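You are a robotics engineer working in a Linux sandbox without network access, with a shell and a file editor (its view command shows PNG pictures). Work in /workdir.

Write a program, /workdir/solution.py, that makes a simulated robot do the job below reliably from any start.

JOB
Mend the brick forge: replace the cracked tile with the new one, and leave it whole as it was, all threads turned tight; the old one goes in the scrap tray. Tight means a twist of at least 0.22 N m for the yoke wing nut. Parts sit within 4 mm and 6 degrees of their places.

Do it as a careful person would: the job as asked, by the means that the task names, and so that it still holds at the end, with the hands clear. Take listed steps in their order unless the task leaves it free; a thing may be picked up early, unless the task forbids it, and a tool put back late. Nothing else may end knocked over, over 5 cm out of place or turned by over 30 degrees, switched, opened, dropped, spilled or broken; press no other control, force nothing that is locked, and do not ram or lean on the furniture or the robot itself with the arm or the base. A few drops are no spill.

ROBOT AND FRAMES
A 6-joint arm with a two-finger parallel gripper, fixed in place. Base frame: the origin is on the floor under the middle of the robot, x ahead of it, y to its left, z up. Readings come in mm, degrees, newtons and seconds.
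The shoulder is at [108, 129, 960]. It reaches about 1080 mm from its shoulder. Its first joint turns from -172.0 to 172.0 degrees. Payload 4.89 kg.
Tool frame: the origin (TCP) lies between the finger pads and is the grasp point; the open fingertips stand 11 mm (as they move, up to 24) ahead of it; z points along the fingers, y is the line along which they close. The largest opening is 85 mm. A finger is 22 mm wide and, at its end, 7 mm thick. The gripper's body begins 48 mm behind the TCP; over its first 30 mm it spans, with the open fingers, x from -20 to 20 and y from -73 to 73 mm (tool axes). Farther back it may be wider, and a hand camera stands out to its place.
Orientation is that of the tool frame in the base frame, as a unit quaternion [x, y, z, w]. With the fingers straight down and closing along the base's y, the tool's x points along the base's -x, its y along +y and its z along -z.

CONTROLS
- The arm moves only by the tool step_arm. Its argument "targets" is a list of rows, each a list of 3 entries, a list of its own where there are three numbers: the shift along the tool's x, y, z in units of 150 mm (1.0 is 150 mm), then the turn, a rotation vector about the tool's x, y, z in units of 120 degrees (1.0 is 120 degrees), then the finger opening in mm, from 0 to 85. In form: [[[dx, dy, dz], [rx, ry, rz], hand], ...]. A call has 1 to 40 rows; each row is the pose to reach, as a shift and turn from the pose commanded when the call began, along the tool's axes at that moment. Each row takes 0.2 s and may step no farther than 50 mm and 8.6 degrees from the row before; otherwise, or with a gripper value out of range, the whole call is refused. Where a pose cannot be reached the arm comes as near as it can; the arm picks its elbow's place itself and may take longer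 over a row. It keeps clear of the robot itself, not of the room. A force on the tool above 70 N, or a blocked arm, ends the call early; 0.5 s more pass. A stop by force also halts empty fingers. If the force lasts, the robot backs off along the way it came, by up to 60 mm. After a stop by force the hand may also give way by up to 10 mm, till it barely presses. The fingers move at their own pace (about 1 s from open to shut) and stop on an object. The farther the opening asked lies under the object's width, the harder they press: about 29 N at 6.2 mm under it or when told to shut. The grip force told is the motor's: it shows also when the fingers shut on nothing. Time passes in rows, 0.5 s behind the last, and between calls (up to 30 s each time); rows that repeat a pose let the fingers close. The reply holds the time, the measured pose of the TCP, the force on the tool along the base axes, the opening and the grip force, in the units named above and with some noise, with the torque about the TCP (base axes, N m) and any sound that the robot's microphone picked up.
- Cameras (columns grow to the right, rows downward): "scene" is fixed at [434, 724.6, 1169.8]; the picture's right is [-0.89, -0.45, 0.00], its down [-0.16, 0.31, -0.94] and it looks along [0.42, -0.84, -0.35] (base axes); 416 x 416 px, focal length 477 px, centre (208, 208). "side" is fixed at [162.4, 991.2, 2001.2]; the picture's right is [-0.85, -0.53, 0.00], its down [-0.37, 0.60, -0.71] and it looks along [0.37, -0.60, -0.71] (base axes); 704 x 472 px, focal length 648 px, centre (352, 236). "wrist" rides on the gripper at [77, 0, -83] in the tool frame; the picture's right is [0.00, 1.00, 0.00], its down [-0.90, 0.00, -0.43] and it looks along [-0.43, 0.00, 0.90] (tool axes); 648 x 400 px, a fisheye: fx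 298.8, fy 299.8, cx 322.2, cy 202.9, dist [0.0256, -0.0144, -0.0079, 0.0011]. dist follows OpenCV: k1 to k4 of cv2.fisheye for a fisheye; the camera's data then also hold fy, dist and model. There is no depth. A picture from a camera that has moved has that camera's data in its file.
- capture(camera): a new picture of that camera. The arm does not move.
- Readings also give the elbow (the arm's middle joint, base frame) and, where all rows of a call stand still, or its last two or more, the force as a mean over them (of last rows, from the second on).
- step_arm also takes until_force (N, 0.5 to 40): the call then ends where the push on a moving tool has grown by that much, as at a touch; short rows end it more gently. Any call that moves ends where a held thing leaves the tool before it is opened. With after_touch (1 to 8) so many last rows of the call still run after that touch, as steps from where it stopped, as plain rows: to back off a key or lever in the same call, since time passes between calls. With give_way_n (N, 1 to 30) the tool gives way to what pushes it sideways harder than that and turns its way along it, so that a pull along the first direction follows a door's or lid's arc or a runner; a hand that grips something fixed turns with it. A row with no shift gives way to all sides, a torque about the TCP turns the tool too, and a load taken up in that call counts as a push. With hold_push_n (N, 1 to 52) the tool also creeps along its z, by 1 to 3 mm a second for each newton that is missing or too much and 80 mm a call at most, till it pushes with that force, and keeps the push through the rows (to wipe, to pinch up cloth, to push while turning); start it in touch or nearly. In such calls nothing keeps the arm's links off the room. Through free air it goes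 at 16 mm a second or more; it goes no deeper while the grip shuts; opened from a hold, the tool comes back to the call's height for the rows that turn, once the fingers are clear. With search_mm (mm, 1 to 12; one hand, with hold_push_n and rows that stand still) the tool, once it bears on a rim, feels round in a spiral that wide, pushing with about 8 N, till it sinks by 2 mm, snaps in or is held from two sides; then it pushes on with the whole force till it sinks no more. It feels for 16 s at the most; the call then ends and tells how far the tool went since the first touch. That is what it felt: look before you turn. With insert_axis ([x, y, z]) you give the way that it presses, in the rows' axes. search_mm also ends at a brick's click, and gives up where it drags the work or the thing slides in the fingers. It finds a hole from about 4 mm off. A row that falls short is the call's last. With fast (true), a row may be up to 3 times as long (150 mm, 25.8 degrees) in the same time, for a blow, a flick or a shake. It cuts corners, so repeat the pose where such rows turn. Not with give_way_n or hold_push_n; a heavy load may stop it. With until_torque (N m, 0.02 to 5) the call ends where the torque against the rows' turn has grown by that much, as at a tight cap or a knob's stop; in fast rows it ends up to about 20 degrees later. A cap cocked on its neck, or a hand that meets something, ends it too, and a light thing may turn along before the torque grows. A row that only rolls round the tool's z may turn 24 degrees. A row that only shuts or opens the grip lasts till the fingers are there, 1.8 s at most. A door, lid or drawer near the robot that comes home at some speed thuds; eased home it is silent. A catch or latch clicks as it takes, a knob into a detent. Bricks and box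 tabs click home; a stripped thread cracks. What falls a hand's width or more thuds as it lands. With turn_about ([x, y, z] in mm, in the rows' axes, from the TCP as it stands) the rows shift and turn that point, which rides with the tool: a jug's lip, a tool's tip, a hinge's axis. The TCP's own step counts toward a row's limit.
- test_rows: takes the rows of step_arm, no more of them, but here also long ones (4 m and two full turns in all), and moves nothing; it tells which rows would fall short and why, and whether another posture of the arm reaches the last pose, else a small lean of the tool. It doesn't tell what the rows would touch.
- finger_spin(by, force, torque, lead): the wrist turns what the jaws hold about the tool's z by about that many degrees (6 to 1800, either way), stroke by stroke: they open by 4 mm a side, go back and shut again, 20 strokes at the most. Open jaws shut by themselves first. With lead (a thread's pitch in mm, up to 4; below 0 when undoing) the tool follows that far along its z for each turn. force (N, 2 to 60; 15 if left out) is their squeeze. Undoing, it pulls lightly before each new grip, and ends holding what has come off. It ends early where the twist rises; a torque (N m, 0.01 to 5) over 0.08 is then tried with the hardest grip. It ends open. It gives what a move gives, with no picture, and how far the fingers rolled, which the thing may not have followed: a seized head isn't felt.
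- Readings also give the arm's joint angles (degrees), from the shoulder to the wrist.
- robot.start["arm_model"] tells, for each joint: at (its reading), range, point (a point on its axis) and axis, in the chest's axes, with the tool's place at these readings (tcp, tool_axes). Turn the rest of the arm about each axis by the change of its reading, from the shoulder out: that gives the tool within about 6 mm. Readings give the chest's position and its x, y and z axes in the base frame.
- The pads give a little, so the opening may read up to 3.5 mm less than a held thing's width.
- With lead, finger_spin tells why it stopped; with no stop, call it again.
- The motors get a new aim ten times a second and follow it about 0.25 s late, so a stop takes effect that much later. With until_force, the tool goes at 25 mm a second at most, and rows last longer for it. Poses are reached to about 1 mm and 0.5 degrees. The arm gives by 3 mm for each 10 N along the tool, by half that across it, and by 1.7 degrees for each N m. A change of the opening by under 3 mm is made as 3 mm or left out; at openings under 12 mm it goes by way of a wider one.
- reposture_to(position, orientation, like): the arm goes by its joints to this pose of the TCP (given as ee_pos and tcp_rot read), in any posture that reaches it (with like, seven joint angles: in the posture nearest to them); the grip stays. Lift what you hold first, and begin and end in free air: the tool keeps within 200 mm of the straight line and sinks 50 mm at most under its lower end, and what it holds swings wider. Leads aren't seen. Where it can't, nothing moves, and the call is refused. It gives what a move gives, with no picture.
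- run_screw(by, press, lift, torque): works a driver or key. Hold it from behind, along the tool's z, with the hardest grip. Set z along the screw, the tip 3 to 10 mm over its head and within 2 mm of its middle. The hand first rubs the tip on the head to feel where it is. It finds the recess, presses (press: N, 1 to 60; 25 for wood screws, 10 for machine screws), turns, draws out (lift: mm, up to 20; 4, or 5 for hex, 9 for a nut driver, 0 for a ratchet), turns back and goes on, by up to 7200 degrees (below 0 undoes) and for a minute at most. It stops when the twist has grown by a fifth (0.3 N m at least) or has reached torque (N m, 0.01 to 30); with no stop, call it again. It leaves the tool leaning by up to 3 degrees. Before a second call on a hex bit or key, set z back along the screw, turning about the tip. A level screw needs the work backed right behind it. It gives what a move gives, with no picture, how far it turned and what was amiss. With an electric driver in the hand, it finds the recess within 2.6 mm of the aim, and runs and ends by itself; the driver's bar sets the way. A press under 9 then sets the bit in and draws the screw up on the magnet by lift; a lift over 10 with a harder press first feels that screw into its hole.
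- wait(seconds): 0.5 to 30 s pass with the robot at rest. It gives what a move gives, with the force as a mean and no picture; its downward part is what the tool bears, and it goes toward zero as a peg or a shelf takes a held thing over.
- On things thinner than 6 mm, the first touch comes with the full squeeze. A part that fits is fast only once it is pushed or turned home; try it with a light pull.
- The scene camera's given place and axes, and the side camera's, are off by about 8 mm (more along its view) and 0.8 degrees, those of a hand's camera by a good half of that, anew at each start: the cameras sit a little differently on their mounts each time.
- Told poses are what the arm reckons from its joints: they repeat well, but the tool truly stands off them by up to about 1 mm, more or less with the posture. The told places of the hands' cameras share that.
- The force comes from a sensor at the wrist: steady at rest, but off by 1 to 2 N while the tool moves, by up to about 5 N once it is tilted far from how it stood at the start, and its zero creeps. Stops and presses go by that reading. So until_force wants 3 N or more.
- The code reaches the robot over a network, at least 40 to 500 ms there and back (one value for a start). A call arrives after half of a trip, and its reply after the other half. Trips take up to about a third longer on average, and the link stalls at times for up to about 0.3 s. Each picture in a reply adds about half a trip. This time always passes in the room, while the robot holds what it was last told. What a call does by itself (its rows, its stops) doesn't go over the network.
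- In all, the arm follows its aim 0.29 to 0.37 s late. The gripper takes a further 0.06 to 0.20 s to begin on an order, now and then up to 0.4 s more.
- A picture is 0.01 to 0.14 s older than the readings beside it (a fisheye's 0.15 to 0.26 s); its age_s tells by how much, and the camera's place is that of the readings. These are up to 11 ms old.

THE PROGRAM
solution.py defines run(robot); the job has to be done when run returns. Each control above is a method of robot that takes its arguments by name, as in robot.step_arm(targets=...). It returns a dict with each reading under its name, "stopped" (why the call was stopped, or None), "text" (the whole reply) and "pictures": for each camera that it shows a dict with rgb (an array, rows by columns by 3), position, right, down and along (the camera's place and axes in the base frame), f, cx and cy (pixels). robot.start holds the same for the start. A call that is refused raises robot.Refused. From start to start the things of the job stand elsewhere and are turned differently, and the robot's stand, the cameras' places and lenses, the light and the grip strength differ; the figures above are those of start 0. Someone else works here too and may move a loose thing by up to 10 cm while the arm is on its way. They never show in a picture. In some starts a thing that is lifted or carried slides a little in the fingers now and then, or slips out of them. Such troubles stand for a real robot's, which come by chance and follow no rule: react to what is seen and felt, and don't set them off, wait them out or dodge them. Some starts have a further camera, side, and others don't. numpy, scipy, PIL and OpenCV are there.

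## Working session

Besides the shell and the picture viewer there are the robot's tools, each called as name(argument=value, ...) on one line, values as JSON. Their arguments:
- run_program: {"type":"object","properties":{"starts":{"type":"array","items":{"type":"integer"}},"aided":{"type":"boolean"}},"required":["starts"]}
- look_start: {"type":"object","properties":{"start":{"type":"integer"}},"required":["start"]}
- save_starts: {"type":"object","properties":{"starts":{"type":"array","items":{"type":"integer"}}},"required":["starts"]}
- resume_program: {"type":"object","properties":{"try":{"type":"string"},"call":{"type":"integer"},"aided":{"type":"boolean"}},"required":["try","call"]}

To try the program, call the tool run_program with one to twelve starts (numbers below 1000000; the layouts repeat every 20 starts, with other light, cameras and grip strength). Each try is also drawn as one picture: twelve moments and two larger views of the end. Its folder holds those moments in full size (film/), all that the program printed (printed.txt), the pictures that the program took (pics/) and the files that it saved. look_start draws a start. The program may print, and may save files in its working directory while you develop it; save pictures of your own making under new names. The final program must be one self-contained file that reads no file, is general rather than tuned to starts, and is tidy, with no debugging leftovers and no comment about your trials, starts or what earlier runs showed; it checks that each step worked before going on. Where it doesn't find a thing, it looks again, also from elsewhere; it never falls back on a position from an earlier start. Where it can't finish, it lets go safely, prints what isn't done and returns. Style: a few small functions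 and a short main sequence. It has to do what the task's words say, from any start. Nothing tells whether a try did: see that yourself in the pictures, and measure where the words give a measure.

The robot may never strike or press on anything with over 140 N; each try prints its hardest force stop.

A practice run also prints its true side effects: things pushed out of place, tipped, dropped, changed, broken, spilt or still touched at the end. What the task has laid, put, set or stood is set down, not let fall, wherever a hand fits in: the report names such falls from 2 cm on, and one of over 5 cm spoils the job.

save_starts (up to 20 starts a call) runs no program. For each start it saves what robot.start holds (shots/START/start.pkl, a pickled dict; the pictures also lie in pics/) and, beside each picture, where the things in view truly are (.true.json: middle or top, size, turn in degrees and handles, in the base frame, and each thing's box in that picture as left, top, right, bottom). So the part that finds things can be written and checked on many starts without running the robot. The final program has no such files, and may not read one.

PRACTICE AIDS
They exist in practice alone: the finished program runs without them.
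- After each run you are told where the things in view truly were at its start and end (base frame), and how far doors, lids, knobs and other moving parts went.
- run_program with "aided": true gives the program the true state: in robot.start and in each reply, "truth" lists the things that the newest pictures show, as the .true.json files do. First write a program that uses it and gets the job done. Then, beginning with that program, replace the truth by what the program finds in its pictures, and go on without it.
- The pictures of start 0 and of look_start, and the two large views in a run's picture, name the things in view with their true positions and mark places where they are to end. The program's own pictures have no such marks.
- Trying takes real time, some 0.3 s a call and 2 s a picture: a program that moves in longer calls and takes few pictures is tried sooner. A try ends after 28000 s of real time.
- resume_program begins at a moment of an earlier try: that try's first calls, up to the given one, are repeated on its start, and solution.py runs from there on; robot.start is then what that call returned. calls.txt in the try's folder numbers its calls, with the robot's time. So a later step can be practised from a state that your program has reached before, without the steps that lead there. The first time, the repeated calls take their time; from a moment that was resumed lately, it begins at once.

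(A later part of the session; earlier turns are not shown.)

```bash
cd /workdir && sed -n 560,1130p solution.py
```

```text
                cells = self.cells(places[:, None] + points)
                places = places[~(taken[cells] | (ceiling[cells] < points[:, 2] + 8)).any(1)]
            points = apply(T, hand)
            places = places[(self.z + tops[self.cells(places[:, None] + points)] < points[:, 2] - 8).all(1)]
            found += [(np.hypot(x - near[0], y - near[1]) + abs(yaw) / 4, x, y, yaw) for x, y, _ in places]
        if found:
            _, x, y, yaw = min(found)
            return pose(x, y, self.z, yaw - heading(part.grip))


# ---------------------------------------------------------------- finding things

HIGH = 1120                             # a height of the tool above everything on the bench
SURE, CLEAR = .6, .85                   # the scores from which a thing counts as seen, and as beyond doubt


class Shop:
    """All that is known about the work."""

    def __init__(self, robot):
        self.arm, self.bench, self.held, self.hold = Arm(robot), None, None, None
        self.stack = forge_parts()
        self.old_tile, *self.walls, self.back, self.roof, self.yoke = self.stack[:6]
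        *self.nuts, self.burner = self.stack[6:]
        self.new_tile = forge_parts()[0]
        self.new_tile.name, self.new_tile.colour = 'new tile', TAN
        self.frame, self.tray = Part('frame', FRAME, DARK, pose()), Part('scrap tray', TRAY, RED)
        self.parts = [self.frame, self.tray, self.new_tile, *self.stack]

    def bodies(self, *but):
        return [(p.shape, p.pose) for p in self.parts if p.pose is not None and p not in (self.held, *but)]

    def screens(self, *but):
        """What may stand between the camera and a part."""
        held = [(self.held.shape, self.arm.tool @ self.hold)] if self.held not in (None, *but) else []
        return self.bodies(self.tray, *but) + held

    def guides(self, part):
        """The parts in the forge that a part goes into or between."""
        return [p for p in {self.burner: [self.roof], self.back: self.walls}.get(part, []) if p.seated]

    def seat(self, part):
        return level(np.mean([p.pose @ inv(p.seat) @ part.seat for p in self.guides(part) or [self.frame]], 0))

    def shift(self, part, T):
        """Note a part's pose; what sits in the frame goes with the frame."""
        for rider in [p for p in self.parts if p.seated and part is self.frame]:
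            rider.pose = T @ inv(part.pose) @ rider.pose
        part.pose = T


def sight_forge(shop, x, y, radius):
    """Look down from high up for the blue yoke: the forge's rough pose, its score and the view."""
    shop.arm.move(raised(shop.arm.aim, HIGH - shop.arm.aim[2, 3]), 85, pose(x, y, HIGH) @ DOWN, STILL, STILL)
    view = shop.arm.look()
    shop.arm.camera.balance(view)
    T, score = max((search(view, shop.yoke, pose(x + 60, y, z), radius, []) for z in range(780, 961, 20)),
                   key=lambda f: f[1])
    return pose(*T[:2, 3], T[2, 3] - shop.yoke.seat[2, 3], wrap(yaw_of(T), 180)), score, view


def find_forge(shop, aside):
    for y in (60, -200, 320):
        rough, _, wide = sight_forge(shop, 660, y + aside, 280)
        forge, score, close = sight_forge(shop, rough[0, 3] - 40, rough[1, 3], 100)
        if score > SURE:
            return forge, [wide, close]
    raise Setback('the forge was not found')


def calibrate(shop, forge, views):
    """Fit the forge and the camera's mount to views from all round; the open pads give the mount's height."""
    camera = shop.arm.camera
    whole = Shape([apply(p.seat, s) for p in (shop.frame, shop.roof, shop.yoke) for s in p.shape.solids])
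    for slide in (28, 16, 8, 4):
        def model(q, view):
            mount = camera.nudged([*q[6:8], 0, *q[8:]])
            return view.tool @ camera.mount @ inv(view.tool @ mount) @ forge @ twist(q[:6])
        screens = [(p.shape, forge @ p.seat) for p in shop.stack if p not in (shop.roof, shop.yoke)]
        q, score = fit(views, whole, screens, model, np.array([9, 9, 9, .01, .01, 5, 9, 9, 1, 1, 1]), slide)
        forge, camera.mount = forge @ twist(q[:6]), camera.nudged([*q[6:8], 0, *q[8:]])
    fits = [(z, *fit(views[:3], PAD_SIDES, [], lambda q, view: view.tool @ pose(*q + (0, 0, z)), np.array([.5, .5, 3])))
            for z in range(-14, 15, 2)]
    z, q, pads = max(fits, key=lambda f: f[2])
    if min(score, pads) < SURE:
        raise Setback('the camera could not be calibrated')
    camera.mount = raised(camera.mount, -z - q[2])
    return pose(*forge[:2, 3], forge[2, 3] + z + q[2], yaw_of(forge))


def take_stock(shop, forge, views):
    """Place all parts, and map the bench."""
    shop.frame.pose, shop.tray.pose, shop.new_tile.pose = forge, None, None
    for part in shop.stack:
        if abs(heading(forge @ part.seat @ part.grip) - bearing(forge)) > 90 and part.period == 180:
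            part.seat = part.seat @ pose(yaw=180)
        part.pose, part.seated = forge @ part.seat, True
    for part in (shop.tray, shop.new_tile):
        found = [search(views[k], part, pose(*forge[:3, 3]), 420, shop.bodies()) for k in (0, 2, -1)]
        T, score = max(found, key=lambda f: f[1])
        if score < SURE:
            raise Setback(f'the {part.name} was not found')
        part.pose = T
    shop.bench = Bench(forge, views, shop.bodies())


def survey(shop):
    """Look at the forge from all round. If anything is missed, do it again from other places."""
    told = shop.arm.camera.mount
    for aside in (0, 60, -60):
        try:
            forge, views = find_forge(shop, aside)
            for x, y, yaw in [(-60, -170, 0), (-30, 0, 80), (-30, 0, -80), (-90, 200, 0)]:
                shop.arm.move(pose(*forge[:3, 3] + (x, y + aside, 335), yaw) @ DOWN, STILL, STILL)
                views.append(shop.arm.look())
            return take_stock(shop, calibrate(shop, forge, views), views)
        except Setback as setback:
            print(f'Looking again: {setback}.')
            shop.arm.camera.mount = told
    raise Trouble('the work could not be made out')


def choose_spot(shop, part, spots, near, margin):
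    """A spot on the bench for a part, clear of all that stands there or has a spot or a seat there."""
    others = [(p, T) for p in shop.parts if p is not part for T in (p.pose, spots.get(p)) if T is not None]
    others += [(p, shop.seat(p)) for p in shop.stack] + [(shop.old_tile, shop.tray.pose)]
    hands = np.vstack([apply(T @ p.grip, hand_shape(p.opening).points) for p, T in others if p.grip is not None])
    return shop.bench.spot(part, [(p.shape, T) for p, T in others], hands, near, margin)


def plan_spots(shop):
    """Spots for all parts that are still to come off, the largest first and as far apart as there is room."""
    parts = [p for p in (shop.new_tile, *shop.stack[1:]) if p is shop.held or p.seated and shop.old_tile.seated]
    parts.sort(key=lambda p: -np.ptp(p.shape.corners[:, :2], axis=0).prod())
    for margin, angle in product((24, 20, 16, 12, 8, 4), range(0, 360, 18)):
        near, spots = apply(shop.frame.pose @ pose(yaw=angle), (500 if angle else 0, 0, 0)), {}
        for part in parts:
            spots[part] = choose_spot(shop, part, spots, near, margin)
            if spots[part] is None:
                break
        else:
            for part in parts:
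                part.spot = spots[part]
            return
    raise Trouble('there is no room for the parts on the bench')


# ---------------------------------------------------------------- getting about and looking

ASIDES = [(0, 0, 0), (0, 0, 110), (0, 110, 90), (0, -110, 90), (-110, 0, 90)]


def above_all(shop, T, path):
    """A pose of the tool, raised so far that the hand and its load clear everything along a path."""
    points = hand_shape(round(shop.arm.width)).points
    if shop.held:
        points = np.vstack([points, apply(shop.hold, shop.held.shape.points)])
    return reachable(raised(T, max(0, shop.bench.safe_height(points, path, shop.bodies()) - T[2, 3])))


def travel(shop, goal):
    """Go up (gently with a load), across and down to a pose."""
    ends = shop.arm.aim, goal
    for _ in range(2):
        ends = [above_all(shop, T, [ends[0], *between(*ends, 8, 8)]) for T in ends]
    arrived = shop.arm.move(ends[0], pace=16 if shop.held else 42) and shop.arm.move(ends[1], STILL, goal, STILL, STILL)
    check_grip(shop, arrived)
    if not arrived:
        raise Setback('the arm was stopped on its way')


def viewpoint(part):
    """A pose of the tool from which the camera sees a part well."""
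    facing = pose(z=part.shape.height + 110, yaw=0 if part.grip is None else heading(part.grip))
    return level(part.pose) @ facing @ pose(25) @ DOWN


def follow_frame(shop, view):
    """Note where the frame stands. If it has been moved, the uppermost large part on it leads the way."""
    frame, before = shop.frame, shop.frame.pose
    T, score = refine(view, frame, before, shop.screens(frame))
    if score < SURE:
        mark = next((p for p in (shop.yoke, shop.roof, shop.new_tile, shop.old_tile) if p.seated), frame)
        T, _ = search(view, mark, mark.pose, 130, shop.screens(frame, *[p for p in shop.parts if p.seated]))
        shop.shift(frame, level(T @ inv(mark.pose) @ before, shop.bench.z))
        T, score = refine(view, frame, frame.pose, shop.screens(frame))
    shop.shift(frame, level(T, shop.bench.z) if score > SURE else before)
    return score > SURE


def sight(shop, part, place):
    """Look for a part from a place: where it was last, else round there, on the bench or in the forge."""
    travel(shop, above_all(shop, place, [place]))
    view = shop.arm.look()
    if part is shop.frame:
        return follow_frame(shop, view)
    trust, screens = .25 if part.seated and follow_frame(shop, view) else .1, shop.screens(part)
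    found = [refine(view, part, part.pose, screens)]
    if found[0][1] < CLEAR:
        heights = {part.pose[2, 3], shop.bench.z, shop.bench.z if part.seat is None else shop.seat(part)[2, 3]}
        found += [search(view, part, level(part.pose, z), 130, screens) for z in heights]
    T, score = max(found, key=lambda f: f[1] + trust * (gap(f[0], part.pose) < 3))
    if score + (trust - .1) * (gap(T, part.pose) < 3) < SURE:
        return False
    part.pose = T
    part.seated = part.grip is not None and gap(T, shop.seat(part)) < 10
    return True


def locate(shop, part):
    """Note where a part is, looking from higher up and from the sides if it is not where it was."""
    for aside in ASIDES:
        before = part.pose
        if sight(shop, part, pose(*aside) @ viewpoint(part)):
            if not any(aside) and gap(before, part.pose) < 20 or sight(shop, part, viewpoint(part)):
                return
    raise Trouble(f'the {part.name} was not found')


# ---------------------------------------------------------------- taking and setting down

def check_grip(shop, arrived=True):
    """Make sure that the fingers still hold their part. If not, set down whatever else they have caught, and open."""
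    part, arm = shop.held, shop.arm
    if not part or arrived and -5 < arm.width - part.width < 3:
        return
    arm.move(STILL, STILL, STILL)
    if -5 < arm.width - part.width < 3:
        return
    shop.held, last = None, arm.tool @ shop.hold
    if gap(last, part.pose) > 30:
        part.pose, part.seated = level(last, shop.bench.z), False
    if arm.width > 3:
        arm.move(raised(arm.aim, shop.bench.z + 15 - arm.aim[2, 3]), pace=4, until_force=6)
    arm.move(part.opening, STILL)
    raise Setback(f'the {part.name} is not in the fingers')


def close_on(shop, part, grasp):
    """Lower the open fingers round a part and shut them."""
    arm = shop.arm
    if not arm.move(grasp, STILL, pace=5, until_force=8):
        arm.move(raised(arm.aim, 30))
        raise Setback(f'the fingers met something on their way to the {part.name}')
    x, _, z, _, pitch, _ = untwist(inv(arm.tool) @ part.pose @ part.grip)
    shop.held, shop.hold = part, twist([x, 0, z, 0, pitch, 0]) @ inv(part.grip)
    arm.move(0, STILL)
    check_grip(shop)


def approach(shop, part):
    """Bring the open fingers over a part. A loose one gets a last look from there."""
    before, over = part.pose, raised(part.pose @ part.grip, 36)
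    shop.arm.move(part.opening)
    if part.seated:
        travel(shop, over)
    elif sight(shop, part, over) and gap(before, part.pose) > 4:
        raise Setback(f'the {part.name} has moved')
    part.pose = before


def fetch(shop, part):
    """Find a part, grip it and lift it free."""
    arm = shop.arm
    locate(shop, part)
    if part.seated and part in shop.nuts:
        unscrew(shop, part)
    else:
        part.spot = level(part.pose) if part.spot is None else part.spot
        approach(shop, part)
        close_on(shop, part, part.pose @ part.grip)
    free = arm.move(raised(arm.aim, part.entry * part.seated + 8), STILL, pace=5, until_force=18)
    check_grip(shop, free)
    if not free:
        lower(shop, part.pose)
        let_go(shop)
        raise Setback(f'the {part.name} sticks')
    part.seated = False


def hover(shop, goal, height):
    """Hold the part above a goal and see how it lies in the fingers. Returns the view and whether it showed."""
    part = shop.held
    travel(shop, raised(goal, height) @ inv(shop.hold))
    view = shop.arm.look()
    hold, score = in_hand(view, part, shop.hold, shop.screens(part))
    if score > .4:
        shop.hold = hold
    return view, score > .4


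def lower(shop, goal, height=None):
    """Lower the held part to a pose until it bears, yielding to chamfers. Returns the height still missing."""
    arm, target = shop.arm, goal @ inv(shop.hold)
    if height:
        arm.move(raised(target, height), STILL, pace=20)
    while True:
        before = arm.tool[2, 3]
        check_grip(shop, arm.move(raised(target, -10), pace=4, until_force=6))
        missing = arm.tool[2, 3] - target[2, 3]
        if missing < 1.5 or before - arm.tool[2, 3] < 1:
            return missing
        target = pose(*(arm.tool - target)[:2, 3]) @ target


def let_go(shop):
    part, shop.held = shop.held, None
    part.pose = part.pose if part.seated else level(shop.arm.tool @ shop.hold)
    shop.arm.move(part.opening, STILL)
    shop.arm.move(raised(shop.arm.aim, 36), pace=12)


def stand(shop, part):
    """Set the held part down on its spot; True if it bore there."""
    if abs(lower(shop, part.spot, 90)) > 8:
        shop.arm.move(raised(part.spot, 90) @ inv(shop.hold))
        return False
    let_go(shop)
    part.pose = level(part.pose, part.spot[2, 3])
    locate(shop, part)
    return True


def park(shop, part):
    """Stand the held part on the bench; where something is twice in the way, choose another spot."""
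    for _ in range(3):
        for _ in range(2):
            hover(shop, part.spot, 90)
            if stand(shop, part):
                return
        shop.bench.unknown = shop.bench.skyline([(part.shape, raised(part.spot, 30))], 0)
        plan_spots(shop)
    raise Trouble(f'the {part.name} could not be set down')


def scrap(shop, part):
    """Lay the held part in the tray."""
    for _ in range(3):
        part.spot = raised(shop.tray.pose, 4)
        view, _ = hover(shop, part.spot, 90)
        T, score = refine(view, shop.tray, shop.tray.pose, shop.screens())
        if score > SURE and gap(T, part.spot) < 6 and stand(shop, part):
            sight(shop, shop.tray, viewpoint(part))
            if gap(part.pose, shop.tray.pose) > 25:
                raise Setback(f'the {part.name} lies beside the tray')
            return
        any(sight(shop, shop.tray, pose(*aside) @ viewpoint(shop.tray)) for aside in ASIDES[::-1])
    raise Trouble(f'the {part.name} could not be laid in the tray')


# ---------------------------------------------------------------- building up

def insert(shop, part):
    """Lower the held part into its place in the forge, seeking round it if it catches."""
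    depth = THREAD if part in shop.nuts else 0
    for nudge in [(0, 0), (0, .9), (0, -.9), (-1.2, 0), (1.2, 0)]:
        view, seen = hover(shop, shop.seat(part), part.entry + 20)
        if not seen or tilt_of(shop.hold @ part.grip) > 12:
            raise Setback(f'the {part.name} lies askew in the fingers')
        if not follow_frame(shop, view):
            locate(shop, shop.frame)
            continue
        if part is shop.burner:
            shop.hold = shop.hold @ pose(yaw=collar_turn(view, view.tool @ shop.hold))
        for guide in shop.guides(part):
            T, score = refine(view, guide, guide.pose, shop.screens(guide))
            guide.pose = T if score > CLEAR else guide.pose
        goal = shop.seat(part) @ pose(*nudge, depth)
        missing = lower(shop, goal, part.entry - depth + 6)
        if missing > 6 and part in (*shop.nuts, shop.burner):
            shop.arm.move(*[STILL] * 5, hold_push_n=8, search_mm=4)
            missing = (shop.arm.tool @ shop.hold)[2, 3] - goal[2, 3]
        if missing < (4 if depth else 2.5):
            return
        shop.arm.move(raised(shop.arm.aim, part.entry + 20 - missing - depth), STILL, pace=8)
    raise Setback(f'the {part.name} does not go in')


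def check_seat(shop, part):
    locate(shop, part)
    miss = untwist(inv(shop.seat(part)) @ part.pose)
    if np.linalg.norm(miss[:3]) > 2.5 or tilt_of(part.pose) > 2 or abs(miss[5]) > 3 and part not in shop.nuts:
        raise Setback(f'the {part.name} does not sit in its place')


# ---------------------------------------------------------------- wing nuts

PITCH, THREAD = 1.25, 8                 # of the rods; how far a nut is screwed on
SNUG, TIGHT = .17, .38                  # N m; the second is well above what the job asks


def rise(shop, nut):
    """How far a nut stands above its seat."""
    return nut.pose[2, 3] - shop.seat(nut)[2, 3]


def grip_nut(shop, nut, way):
    """Grip a nut on its rod, with the wrist wound back for a stroke one way: 1 undoes, -1 does up."""
    middle = bearing(nut.pose) - 30 * way
    yaw = middle + wrap(heading(nut.pose @ nut.grip) - middle, 180)
    nut.pose = pose(*nut.pose[:3, 3], yaw - heading(nut.grip))
    grasp = raised(nut.pose @ nut.grip, np.clip(rise(shop, nut) + .3 * way, 0, THREAD) - rise(shop, nut))
    if shop.held:
        shop.held, over = None, pose(*grasp[:2, 3], grasp[2, 3] + 26, heading(shop.arm.aim)) @ DOWN
        shop.arm.move(nut.opening, over, STILL, raised(grasp, 26), STILL)
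    else:
        shop.arm.move(nut.opening)
        travel(shop, raised(grasp, 26))
    close_on(shop, nut, grasp)


def wind(shop, nut, angle, **stops):
    """Turn the held nut (above 0 undoes), gripping anew when the wrist runs out. False if its twist stopped it."""
    arm, way = shop.arm, np.sign(angle)
    end = bearing(nut.pose) + 90 * way
    while way * angle > 1:
        if way * (end - heading(arm.aim)) < 4:
            grip_nut(shop, nut, way)
        before = heading(arm.aim)
        free = arm.move(arm.aim @ pose(yaw=-min(angle, end - before, key=abs)), STILL, **stops)
        turned = heading(arm.aim) - before
        nut.pose = nut.pose @ pose(z=min(PITCH * turned / 360, THREAD - rise(shop, nut)), yaw=turned)
        angle -= turned
        check_grip(shop, free)
        if not free:
            return False
    return True


def lifts(shop):
    """Whether a light pull lifts the held nut."""
    return shop.arm.move(raised(shop.arm.aim, 5), STILL, pace=2.5, until_force=6)


def unscrew(shop, nut):
    grip_nut(shop, nut, 1)
    wind(shop, nut, (THREAD - rise(shop, nut)) * 360 / PITCH)
    for _ in range(10):
        if lifts(shop):
            return
        wind(shop, nut, 180)
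    raise Trouble(f'the {nut.name} does not come off')


def screw_on(shop, nut):
    """Run the held nut down its rod to just above the yoke, which a single nut would tip."""
    start = level(shop.arm.tool @ shop.hold, shop.seat(nut)[2, 3] + THREAD)
    nut.pose, nut.seated = start, True
    if not wind(shop, nut, (.7 - THREAD) * 360 / PITCH, until_torque=.25):
        raise Setback(f'the {nut.name} binds')
    if lifts(shop):
        nut.pose = level(nut.pose, start[2, 3])
        raise Setback(f'the {nut.name} has not taken the thread')


def tighten(shop, nut, torque):
    """Do up the held nut until it holds a torque: steadily while it runs free, then in small steps."""
    while rise(shop, nut) > -2.5:
        wind(shop, nut, -4)
        held = shop.arm.reply['ft_torque'][2]
        if held > torque:
            return held
        if held < .15:
            wind(shop, nut, -110, roll=3, until_torque=.12)
    raise Setback(f'the {nut.name} does not come tight')


# ---------------------------------------------------------------- the job

def remove(shop, part):
    fetch(shop, part)
    set_aside(shop, part)


def install(shop, part):
    fetch(shop, part)
    insert(shop, part)
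    if part in shop.nuts:
        screw_on(shop, part)
    let_go(shop)
    if not part.seated:
        part.pose, part.seated = level(part.pose, shop.seat(part)[2, 3]), True
    check_seat(shop, part)


def clamp(shop, yoke):
    """Do up the nuts in turn. The first to bear is eased off again, so that the yoke comes down level."""
    (left, right), held = shop.nuts, {}
    for nut, torque, ease in [(right, SNUG, 30), (left, SNUG, 0), (right, TIGHT, 0), (left, TIGHT, 0), (right, .3, 0)]:
        locate(shop, nut)
        grip_nut(shop, nut, -1)
        held[nut] = tighten(shop, nut, torque)
        wind(shop, nut, ease)
        let_go(shop)
    check_seat(shop, yoke)
    print(f'The wing nuts hold {held[left]:.2f} and {held[right]:.2f} N m.')


def set_aside(shop, part):
    (scrap if part is shop.old_tile else park)(shop, part)


def recover(shop):
    """Get the hand empty and clear."""
    if shop.held and shop.held.seated:
        let_go(shop)
    elif shop.held:
        set_aside(shop, shop.held)
    shop.arm.move(raised(shop.arm.aim, 30), pace=10)


def in_the_way(shop, part):
    """What stands where the hand has to go to grip a part."""
    hand = apply(part.pose @ part.grip, hand_shape(part.opening).points)
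    return [p for p in shop.parts if p is not part and p.shape.holds(apply(inv(p.pose), hand), 2).any()]


def make_room(shop, part):
    """If a loose part has come to lie close to others, open the fingers less, or else move those others aside."""
    if not part.seated and in_the_way(shop, part):
        part.opening = part.width + 6
        for other in in_the_way(shop, part):
            if not other.seated and other not in (shop.frame, shop.tray, shop.old_tile):
                fetch(shop, other)
                plan_spots(shop)
                park(shop, other)


def attempt(shop, step, part):
    """Do a step, with further tries after a setback."""
    for count in range(5):
        try:
            if count:
                recover(shop)
                make_room(shop, part)
            return step(shop, part)
        except Setback as setback:
            print(f'Trying again: {setback}.')
    raise Trouble(f'could not {step.__name__} the {part.name}')


def withdraw(shop):
    """Set down whatever the hand holds and raise it clear of the work."""
    with suppress(Trouble):
        recover(shop)
    with suppress(Trouble):
        if shop.held:
            travel(shop, raised(shop.held.spot, 90) @ inv(shop.hold))
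            lower(shop, shop.held.spot)
            let_go(shop)
    shop.arm.move(raised(shop.arm.aim, HIGH - shop.arm.aim[2, 3]), STILL, 85, pose(600, 0, HIGH) @ DOWN)


def run(robot):
    shop = Shop(robot)
    steps = [(remove, part) for part in shop.stack[::-1]]
    steps += [(install, part) for part in (shop.new_tile, *shop.stack[1:-1])]
    steps += [(clamp, shop.yoke), (install, shop.burner)]
    try:
        survey(shop)
        plan_spots(shop)
        while steps:
            attempt(shop, *steps[0])
            del steps[0]
        print('The forge is mended.')
    except (Trouble, robot.Refused) as trouble:
        print(f'Stopped: {trouble}. Not done:', ', '.join(f'{step.__name__} the {part.name}' for step, part in steps))
    withdraw(shop)
```

run_program(starts=[112,113,114,115,116,117,118,119,120,121,122,123], aided=false)

```text
start 112: the program ran to its end; ended at 1407 s after 686 calls; force stops 0; side effects: none; picture: runs/021_start112/film.png
truly, at the start (base frame, mm): brick forge frame middle [783.0, 142.0, 818.0], turned -70.0 degrees; new tile middle [844.0, 351.0, 750.0], turned 66.0 degrees; stepped wall brick middle [813.0, 112.0, 806.0], turned -70.0 degrees; stepped wall brick middle [785.0, 185.0, 806.0], turned 110.0 degrees; roof brick middle [799.0, 148.0, 876.0], turned -70.0 degrees; clamp yoke middle [799.0, 148.0, 879.0], turned -70.0 degrees; gas burner tube middle [799.0, 148.0, 935.0], turned -70.0 degrees; yoke wing nut middle [771.0, 223.0, 886.0], turned -70.0 degrees; yoke wing nut middle [827.0, 73.0, 886.0], turned -70.0 degrees; cracked tile middle [799.0, 148.0, 776.0], turned -70.0 degrees; scrap tray top [810.0, -135.0, 744.0], turned -90.0 degrees
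truly, at the end (base frame, mm): brick forge frame middle [782.0, 142.0, 818.0], turned -70.0 degrees; new tile middle [798.0, 148.0, 776.0], turned 110.0 degrees; stepped wall brick middle [812.0, 111.0, 806.0], turned -70.0 degrees; stepped wall brick middle [784.0, 185.0, 806.0], turned 110.0 degrees; roof brick middle [800.0, 148.0, 876.0], turned -70.0 degrees; clamp yoke middle [798.0, 148.0, 879.0], turned -70.0 degrees; gas burner tube middle [801.0, 148.0, 935.0], turned -69.0 degrees; yoke wing nut middle [771.0, 223.0, 886.0], turned -135.0 degrees; yoke wing nut middle [826.0, 73.0, 886.0], turned -98.0 degrees; cracked tile middle [812.0, -136.0, 754.0], turned -90.0 degrees; scrap tray top [810.0, -135.0, 744.0], turned -90.0 degrees; scrap tray middle [810.0, -135.0, 755.0], turned -90.0 degrees
The wing nuts hold 0.41 and 0.36 N m.
The forge is mended.

start 113: the program ran to its end; ended at 1352 s after 685 calls; force stops 0; side effects: none; picture: runs/021_start113/film.png
truly, at the start (base frame, mm): brick forge frame middle [827.0, 37.0, 818.0], turned -86.0 degrees; new tile middle [934.0, 261.0, 750.0], turned 116.0 degrees; stepped wall brick middle [847.0, -1.0, 806.0], turned -86.0 degrees; stepped wall brick middle [842.0, 77.0, 806.0], turned 94.0 degrees; roof brick middle [844.0, 38.0, 876.0], turned -86.0 degrees; clamp yoke middle [844.0, 38.0, 879.0], turned -86.0 degrees; gas burner tube middle [844.0, 38.0, 935.0], turned -86.0 degrees; yoke wing nut middle [839.0, 118.0, 886.0], turned -86.0 degrees; yoke wing nut middle [850.0, -42.0, 886.0], turned -86.0 degrees; cracked tile middle [844.0, 38.0, 776.0], turned -86.0 degrees; scrap tray top [860.0, -185.0, 744.0], turned -90.0 degrees
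truly, at the end (base frame, mm): brick forge frame middle [827.0, 37.0, 818.0], turned -86.0 degrees; new tile middle [845.0, 38.0, 776.0], turned 94.0 degrees; stepped wall brick middle [846.0, -1.0, 806.0], turned -86.0 degrees; stepped wall brick middle [842.0, 78.0, 806.0], turned 94.0 degrees; roof brick middle [845.0, 38.0, 876.0], turned -86.0 degrees; clamp yoke middle [845.0, 38.0, 879.0], turned -86.0 degrees; gas burner tube middle [845.0, 38.0, 935.0], turned -86.0 degrees; yoke wing nut middle [839.0, 118.0, 886.0], turned -148.0 degrees; yoke wing nut middle [849.0, -42.0, 886.0], turned -122.0 degrees; cracked tile middle [861.0, -187.0, 754.0], turned -90.0 degrees; scrap tray top [860.0, -185.0, 744.0], turned -90.0 degrees
The wing nuts hold 0.43 and 0.36 N m.
The forge is mended.

start 114: the program ran to its end; ended at 1395 s after 700 calls; force stops 0; side effects: none; picture: runs/021_start114/film.png
truly, at the start (base frame, mm): brick forge frame middle [743.0, 75.0, 818.0], turned -77.0 degrees; new tile middle [654.0, 354.0, 750.0], turned 73.0 degrees; stepped wall brick middle [768.0, 41.0, 806.0], turned -77.0 degrees; stepped wall brick middle [751.0, 117.0, 806.0], turned 103.0 degrees; roof brick middle [759.0, 79.0, 876.0], turned -77.0 degrees; clamp yoke middle [759.0, 79.0, 879.0], turned -77.0 degrees; gas burner tube middle [759.0, 79.0, 935.0], turned -77.0 degrees; yoke wing nut middle [741.0, 157.0, 886.0], turned -77.0 degrees; yoke wing nut middle [778.0, 1.0, 886.0], turned -77.0 degrees; cracked tile middle [760.0, 79.0, 776.0], turned -77.0 degrees; scrap tray top [710.0, -135.0, 744.0], turned -90.0 degrees
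truly, at the end (base frame, mm): brick forge frame middle [742.0, 75.0, 818.0], turned -77.0 degrees; new tile middle [759.0, 79.0, 776.0], turned 103.0 degrees; stepped wall brick middle [767.0, 41.0, 806.0], turned -77.0 degrees; stepped wall brick middle [749.0, 117.0, 806.0], turned 104.0 degrees; roof brick middle [760.0, 79.0, 876.0], turned -76.0 degrees; clamp yoke middle [759.0, 79.0, 879.0], turned -77.0 degrees; gas burner tube middle [760.0, 78.0, 935.0], turned -76.0 degrees; yoke wing nut middle [740.0, 157.0, 886.0], turned -138.0 degrees; yoke wing nut middle [777.0, 1.0, 886.0], turned -111.0 degrees; cracked tile middle [712.0, -136.0, 754.0], turned -90.0 degrees; scrap tray top [710.0, -135.0, 744.0], turned -90.0 degrees; scrap tray middle [710.0, -135.0, 755.0], turned -90.0 degrees
The wing nuts hold 0.42 and 0.53 N m.
The forge is mended.

start 115: the program ran to its end; ended at 1303 s after 721 calls; force stops 0; side effects: none; picture: runs/021_start115/film.png
truly, at the start (base frame, mm): brick forge frame middle [743.0, 86.0, 818.0], turned -90.0 degrees; new tile middle [671.0, 290.0, 750.0], turned 74.0 degrees; stepped wall brick middle [760.0, 47.0, 806.0], turned -90.0 degrees; stepped wall brick middle [760.0, 125.0, 806.0], turned 90.0 degrees; roof brick middle [760.0, 86.0, 876.0], turned -90.0 degrees; clamp yoke middle [760.0, 86.0, 879.0], turned -90.0 degrees; gas burner tube middle [760.0, 86.0, 935.0], turned -90.0 degrees; yoke wing nut middle [761.0, 166.0, 886.0], turned -90.0 degrees; yoke wing nut middle [760.0, 6.0, 886.0], turned -90.0 degrees; cracked tile middle [760.0, 86.0, 776.0], turned -90.0 degrees; scrap tray top [760.0, -135.0, 744.0], turned -90.0 degrees
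truly, at the end (base frame, mm): brick forge frame middle [742.0, 86.0, 818.0], turned -90.0 degrees; new tile middle [760.0, 86.0, 776.0], turned 90.0 degrees; stepped wall brick middle [760.0, 47.0, 806.0], turned -90.0 degrees; stepped wall brick middle [760.0, 126.0, 806.0], turned 90.0 degrees; roof brick middle [761.0, 86.0, 876.0], turned -90.0 degrees; clamp yoke middle [761.0, 86.0, 879.0], turned -90.0 degrees; gas burner tube middle [761.0, 86.0, 935.0], turned -90.0 degrees; yoke wing nut middle [760.0, 166.0, 886.0], turned -150.0 degrees; yoke wing nut middle [759.0, 6.0, 886.0], turned -122.0 degrees; cracked tile middle [761.0, -134.0, 754.0], turned -90.0 degrees; scrap tray top [760.0, -135.0, 744.0], turned -90.0 degrees; scrap tray middle [760.0, -135.0, 755.0], turned -90.0 degrees
Trying again: the yoke has moved.
The wing nuts hold 0.42 and 0.43 N m.
The forge is mended.

start 116: the program ran to its end; ended at 1421 s after 688 calls; force stops 0; side effects: none; picture: runs/021_start116/film.png
truly, at the start (base frame, mm): brick forge frame middle [795.0, 12.0, 818.0], turned -97.0 degrees; new tile middle [758.0, 279.0, 750.0], turned -33.0 degrees; stepped wall brick middle [808.0, -29.0, 806.0], turned -97.0 degrees; stepped wall brick middle [817.0, 48.0, 806.0], turned 83.0 degrees; roof brick middle [813.0, 10.0, 876.0], turned -97.0 degrees; clamp yoke middle [813.0, 10.0, 879.0], turned -97.0 degrees; gas burner tube middle [812.0, 10.0, 935.0], turned -97.0 degrees; yoke wing nut middle [822.0, 89.0, 886.0], turned -97.0 degrees; yoke wing nut middle [803.0, -70.0, 886.0], turned -97.0 degrees; cracked tile middle [813.0, 10.0, 776.0], turned -97.0 degrees; scrap tray top [810.0, -185.0, 744.0], turned -90.0 degrees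; brass wire brush middle [724.0, 415.0, 746.0], turned -180.0 degrees; coarse slip stone middle [665.0, 505.0, 746.0], turned 0.0 degrees; fine bench stone middle [710.0, 505.0, 761.0], turned -90.0 degrees
truly, at the end (base frame, mm): brick forge frame middle [795.0, 12.0, 818.0], turned -97.0 degrees; new tile middle [813.0, 10.0, 776.0], turned -97.0 degrees; stepped wall brick middle [807.0, -30.0, 806.0], turned -97.0 degrees; stepped wall brick middle [816.0, 49.0, 806.0], turned 83.0 degrees; roof brick middle [813.0, 9.0, 876.0], turned -97.0 degrees; clamp yoke middle [813.0, 10.0, 879.0], turned -97.0 degrees; gas burner tube middle [814.0, 9.0, 935.0], turned -98.0 degrees; yoke wing nut middle [822.0, 89.0, 886.0], turned -165.0 degrees; yoke wing nut middle [803.0, -70.0, 886.0], turned -126.0 degrees; cracked tile middle [812.0, -184.0, 754.0], turned -89.0 degrees; scrap tray top [810.0, -185.0, 744.0], turned -90.0 degrees
The wing nuts hold 0.43 and 0.36 N m.
The forge is mended.

start 117: the program ran to its end; ended at 1276 s after 681 calls; force stops 0; side effects: none; picture: runs/021_start117/film.png
truly, at the start (base frame, mm): brick forge frame middle [623.0, -9.0, 818.0], turned -86.0 degrees; new tile middle [606.0, 204.0, 750.0], turned 74.0 degrees; stepped wall brick middle [642.0, -47.0, 806.0], turned -86.0 degrees; stepped wall brick middle [638.0, 31.0, 806.0], turned 94.0 degrees; roof brick middle [640.0, -8.0, 876.0], turned -86.0 degrees; clamp yoke middle [640.0, -8.0, 879.0], turned -86.0 degrees; gas burner tube middle [640.0, -8.0, 935.0], turned -86.0 degrees; yoke wing nut middle [635.0, 71.0, 886.0], turned -86.0 degrees; yoke wing nut middle [645.0, -88.0, 886.0], turned -86.0 degrees; cracked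 tile middle [640.0, -8.0, 776.0], turned -86.0 degrees; scrap tray top [660.0, -235.0, 744.0], turned -90.0 degrees; scrap tray middle [660.0, -235.0, 755.0], turned -90.0 degrees
truly, at the end (base frame, mm): brick forge frame middle [622.0, -9.0, 818.0], turned -86.0 degrees; new tile middle [639.0, -8.0, 776.0], turned 93.0 degrees; stepped wall brick middle [641.0, -48.0, 806.0], turned -86.0 degrees; stepped wall brick middle [636.0, 31.0, 806.0], turned 94.0 degrees; roof brick middle [640.0, -8.0, 876.0], turned -86.0 degrees; clamp yoke middle [639.0, -9.0, 879.0], turned -87.0 degrees; gas burner tube middle [639.0, -8.0, 935.0], turned -86.0 degrees; yoke wing nut middle [634.0, 72.0, 886.0], turned -162.0 degrees; yoke wing nut middle [644.0, -88.0, 886.0], turned -112.0 degrees; cracked tile middle [661.0, -236.0, 754.0], turned -90.0 degrees; scrap tray top [660.0, -235.0, 744.0], turned -90.0 degrees; scrap tray middle [660.0, -235.0, 755.0], turned -90.0 degrees
The wing nuts hold 0.39 and 0.32 N m.
The forge is mended.

start 118: the program ran to its end; ended at 1452 s after 704 calls; force stops 0; side effects: none; picture: runs/021_start118/film.png
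truly, at the start (base frame, mm): brick forge frame middle [852.0, 41.0, 818.0], turned -87.0 degrees; new tile middle [855.0, 259.0, 750.0], turned -57.0 degrees; stepped wall brick middle [871.0, 3.0, 806.0], turned -87.0 degrees; stepped wall brick middle [867.0, 81.0, 806.0], turned 93.0 degrees; roof brick middle [869.0, 42.0, 876.0], turned -87.0 degrees; clamp yoke middle [869.0, 42.0, 879.0], turned -87.0 degrees; gas burner tube middle [869.0, 42.0, 935.0], turned -87.0 degrees; yoke wing nut middle [865.0, 122.0, 886.0], turned -87.0 degrees; yoke wing nut middle [874.0, -38.0, 886.0], turned -87.0 degrees; cracked tile middle [869.0, 42.0, 776.0], turned -87.0 degrees; scrap tray top [810.0, -185.0, 744.0], turned -90.0 degrees; door middle [49.0, -546.0, 999.0], turned to 0.0 degrees (shut 0.0, open 100.0)
truly, at the end (base frame, mm): brick forge frame middle [851.0, 41.0, 818.0], turned -87.0 degrees; new tile middle [869.0, 42.0, 776.0], turned -86.0 degrees; stepped wall brick middle [870.0, 3.0, 806.0], turned -86.0 degrees; stepped wall brick middle [865.0, 82.0, 806.0], turned 93.0 degrees; roof brick middle [868.0, 43.0, 876.0], turned -86.0 degrees; clamp yoke middle [869.0, 43.0, 879.0], turned -86.0 degrees; gas burner tube middle [868.0, 43.0, 935.0], turned -87.0 degrees; yoke wing nut middle [863.0, 122.0, 886.0], turned -152.0 degrees; yoke wing nut middle [873.0, -37.0, 886.0], turned -120.0 degrees; cracked tile middle [810.0, -186.0, 754.0], turned -90.0 degrees; scrap tray top [810.0, -185.0, 744.0], turned -90.0 degrees
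truly, parts that move: door turns from 0 (shut) to 100 (open) degrees: 0 at the start, 0 to 0 on the way, 0 at the end
Trying again: the yoke is not in the fingers.
The wing nuts hold 0.40 and 0.35 N m.
The forge is mended.

start 119: the program ran to its end; ended at 1489 s after 706 calls; force stops 0; side effects: none; picture: runs/021_start119/film.png
truly, at the start (base frame, mm): brick forge frame middle [864.0, -60.0, 818.0], turned -61.0 degrees; new tile middle [838.0, 198.0, 750.0], turned 21.0 degrees; stepped wall brick middle [898.0, -85.0, 806.0], turned -61.0 degrees; stepped wall brick middle [860.0, -17.0, 806.0], turned 119.0 degrees; roof brick middle [879.0, -51.0, 876.0], turned -61.0 degrees; clamp yoke middle [879.0, -51.0, 879.0], turned -61.0 degrees; gas burner tube middle [879.0, -51.0, 935.0], turned -61.0 degrees; yoke wing nut middle [840.0, 19.0, 886.0], turned -61.0 degrees; cracked tile middle [879.0, -51.0, 776.0], turned -61.0 degrees; scrap tray top [860.0, -285.0, 744.0], turned -90.0 degrees
truly, at the end (base frame, mm): brick forge frame middle [864.0, -60.0, 818.0], turned -61.0 degrees; new tile middle [880.0, -51.0, 776.0], turned 119.0 degrees; stepped wall brick middle [898.0, -86.0, 806.0], turned -60.0 degrees; stepped wall brick middle [859.0, -17.0, 806.0], turned 120.0 degrees; roof brick middle [879.0, -50.0, 876.0], turned -60.0 degrees; clamp yoke middle [878.0, -51.0, 879.0], turned -61.0 degrees; gas burner tube middle [879.0, -50.0, 935.0], turned -60.0 degrees; yoke wing nut middle [840.0, 18.0, 886.0], turned -91.0 degrees; yoke wing nut middle [918.0, -121.0, 886.0], turned 90.0 degrees; cracked tile middle [861.0, -285.0, 754.0], turned -90.0 degrees; scrap tray top [860.0, -285.0, 744.0],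 turned -90.0 degrees
Trying again: the yoke is not in the fingers.
The wing nuts hold 0.40 and 0.41 N m.
The forge is mended.

start 120: the program ran to its end; ended at 1431 s after 716 calls; force stops 0; side effects: none; picture: runs/021_start120/film.png
truly, at the start (base frame, mm): brick forge frame middle [807.0, 39.0, 818.0], turned -67.0 degrees; new tile middle [720.0, 271.0, 750.0], turned -66.0 degrees; stepped wall brick middle [838.0, 10.0, 806.0], turned -67.0 degrees; stepped wall brick middle [807.0, 82.0, 806.0], turned 113.0 degrees; roof brick middle [823.0, 46.0, 876.0], turned -67.0 degrees; clamp yoke middle [823.0, 46.0, 879.0], turned -67.0 degrees; gas burner tube middle [823.0, 46.0, 935.0], turned -67.0 degrees; yoke wing nut middle [791.0, 120.0, 886.0], turned -67.0 degrees; yoke wing nut middle [854.0, -28.0, 886.0], turned -67.0 degrees; cracked tile middle [823.0, 46.0, 776.0], turned -67.0 degrees; scrap tray top [810.0, -185.0, 744.0], turned -90.0 degrees
truly, at the end (base frame, mm): brick forge frame middle [807.0, 39.0, 818.0], turned -67.0 degrees; new tile middle [823.0, 46.0, 776.0], turned -67.0 degrees; stepped wall brick middle [838.0, 10.0, 806.0], turned -67.0 degrees; stepped wall brick middle [807.0, 82.0, 806.0], turned 113.0 degrees; roof brick middle [823.0, 46.0, 876.0], turned -67.0 degrees; clamp yoke middle [823.0, 47.0, 879.0], turned -67.0 degrees; gas burner tube middle [822.0, 45.0, 935.0], turned -67.0 degrees; yoke wing nut middle [791.0, 120.0, 886.0], turned -135.0 degrees; yoke wing nut middle [854.0, -28.0, 886.0], turned -103.0 degrees; cracked tile middle [809.0, -185.0, 754.0], turned -90.0 degrees; scrap tray top [810.0, -185.0, 744.0], turned -90.0 degrees
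Trying again: the yoke has moved.
The wing nuts hold 0.39 and 0.31 N m.
The forge is mended.

start 121: the program ran to its end; ended at 1366 s after 693 calls; force stops 0; side effects: none; picture: runs/021_start121/film.png
truly, at the start (base frame, mm): brick forge frame middle [858.0, 47.0, 818.0], turned -90.0 degrees; new tile middle [893.0, 220.0, 750.0], turned -67.0 degrees; stepped wall brick middle [875.0, 8.0, 806.0], turned -90.0 degrees; stepped wall brick middle [876.0, 86.0, 806.0], turned 90.0 degrees; roof brick middle [876.0, 47.0, 876.0], turned -90.0 degrees; clamp yoke middle [876.0, 47.0, 879.0], turned -90.0 degrees; gas burner tube middle [875.0, 47.0, 935.0], turned -90.0 degrees; yoke wing nut middle [876.0, 127.0, 886.0], turned -90.0 degrees; yoke wing nut middle [875.0, -33.0, 886.0], turned -90.0 degrees; cracked tile middle [876.0, 47.0, 776.0], turned -90.0 degrees; scrap tray top [860.0, -185.0, 744.0], turned -90.0 degrees
truly, at the end (base frame, mm): brick forge frame middle [857.0, 47.0, 818.0], turned -90.0 degrees; new tile middle [876.0, 47.0, 776.0], turned -90.0 degrees; stepped wall brick middle [874.0, 8.0, 806.0], turned -90.0 degrees; stepped wall brick middle [874.0, 87.0, 806.0], turned 90.0 degrees; roof brick middle [876.0, 47.0, 876.0], turned -90.0 degrees; clamp yoke middle [875.0, 48.0, 879.0], turned -90.0 degrees; gas burner tube middle [876.0, 46.0, 935.0], turned -90.0 degrees; yoke wing nut middle [875.0, 127.0, 886.0], turned -156.0 degrees; yoke wing nut middle [875.0, -33.0, 886.0], turned -124.0 degrees; cracked tile middle [860.0, -185.0, 754.0], turned -90.0 degrees; scrap tray top [860.0, -185.0, 744.0], turned -90.0 degrees
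Trying again: the new tile has moved.
The wing nuts hold 0.43 and 0.43 N m.
The forge is mended.

start 122: the program ran to its end; ended at 47 s after 14 calls; force stops 0; side effects: none; picture: runs/021_start122/film.png
truly, at the start (base frame, mm): brick forge frame middle [729.0, -10.0, 818.0], turned -122.0 degrees; new tile middle [779.0, 224.0, 750.0], turned -6.0 degrees; stepped wall brick middle [724.0, -52.0, 806.0], turned -122.0 degrees; stepped wall brick middle [765.0, 14.0, 806.0], turned 58.0 degrees; back brick middle [795.0, -50.0, 815.0], turned -122.0 degrees; roof brick middle [744.0, -19.0, 876.0], turned -122.0 degrees; clamp yoke middle [744.0, -19.0, 879.0], turned -122.0 degrees; gas burner tube middle [744.0, -19.0, 935.0], turned -122.0 degrees; yoke wing nut middle [786.0, 49.0, 886.0], turned -122.0 degrees; yoke wing nut middle [702.0, -87.0, 886.0], turned -122.0 degrees; cracked tile middle [744.0, -19.0, 776.0], turned -122.0 degrees; scrap tray top [810.0, -235.0, 744.0], turned -90.0 degrees; scrap tray middle [810.0, -235.0, 755.0], turned -90.0 degrees
truly, at the end (base frame, mm): brick forge frame middle [729.0, -10.0, 818.0], turned -122.0 degrees; new tile middle [779.0, 224.0, 750.0], turned -6.0 degrees; stepped wall brick middle [724.0, -52.0, 806.0], turned -122.0 degrees; stepped wall brick middle [765.0, 14.0, 806.0], turned 58.0 degrees; back brick middle [795.0, -50.0, 815.0], turned -122.0 degrees; roof brick middle [744.0, -19.0, 876.0], turned -122.0 degrees; clamp yoke middle [744.0, -19.0, 879.0], turned -122.0 degrees; gas burner tube middle [744.0, -19.0, 935.0], turned -122.0 degrees; yoke wing nut middle [786.0, 49.0, 886.0], turned -122.0 degrees; yoke wing nut middle [702.0, -87.0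, 886.0], turned -122.0 degrees; cracked tile middle [744.0, -19.0, 776.0], turned -122.0 degrees; scrap tray top [810.0, -235.0, 744.0], turned -90.0 degrees
Stopped: there is no room for the parts on the bench. Not done: remove the burner, remove the right wing nut, remove the left wing nut, remove the yoke, remove the roof, remove the back brick, remove the right wall, remove the left wall, remove the cracked tile, install the new tile, install the left wall, install the right wall, install the back brick, install the roof, install the yoke, install the left wing nut, install the right wing nut, clamp the yoke, install the burner

start 123: the program ran to its end; ended at 807 s after 403 calls; force stops 0; side effects: none; picture: runs/021_start123/film.png
truly, at the start (base frame, mm): brick forge frame middle [793.0, -20.0, 818.0], turned -76.0 degrees; new tile middle [761.0, 174.0, 750.0], turned -98.0 degrees; stepped wall brick middle [819.0, -53.0, 806.0], turned -76.0 degrees; stepped wall brick middle [801.0, 22.0, 806.0], turned 104.0 degrees; roof brick middle [810.0, -15.0, 876.0], turned -76.0 degrees; clamp yoke middle [810.0, -15.0, 879.0], turned -76.0 degrees; gas burner tube middle [810.0, -15.0, 935.0], turned -76.0 degrees; yoke wing nut middle [791.0, 62.0, 886.0], turned -76.0 degrees; yoke wing nut middle [829.0, -93.0, 886.0], turned -76.0 degrees; cracked tile middle [810.0, -15.0, 776.0], turned -76.0 degrees; scrap tray top [810.0, -285.0, 744.0], turned -90.0 degrees
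truly, at the end (base frame, mm): brick forge frame middle [793.0, -20.0, 818.0], turned -77.0 degrees; new tile middle [811.0, -16.0, 776.0], turned -77.0 degrees; stepped wall brick middle [819.0, -54.0, 806.0], turned -76.0 degrees; stepped wall brick middle [800.0, 23.0, 806.0], turned 104.0 degrees; back brick middle [644.0, -136.0, 764.0], turned 19.0 degrees; roof brick middle [929.0, 161.0, 770.0], turned -105.0 degrees; clamp yoke middle [722.0, -167.0, 749.0], turned 0.0 degrees; gas burner tube middle [873.0, -135.0, 821.0], turned -105.0 degrees; yoke wing nut middle [673.0, -231.0, 751.0], turned 1.0 degrees; yoke wing nut middle [818.0, 232.0, 751.0], turned 60.0 degrees; cracked tile middle [810.0, -286.0, 754.0], turned -90.0 degrees; scrap tray top [810.0, -285.0, 744.0], turned -90.0 degrees
Trying again: the right wall is not in the fingers.
Trying again: the back brick is not in the fingers.
Stopped: the back brick was not found. Not done: install the back brick, install the roof, install the yoke, install the left wing nut, install the right wing nut, clamp the yoke, install the burner
```

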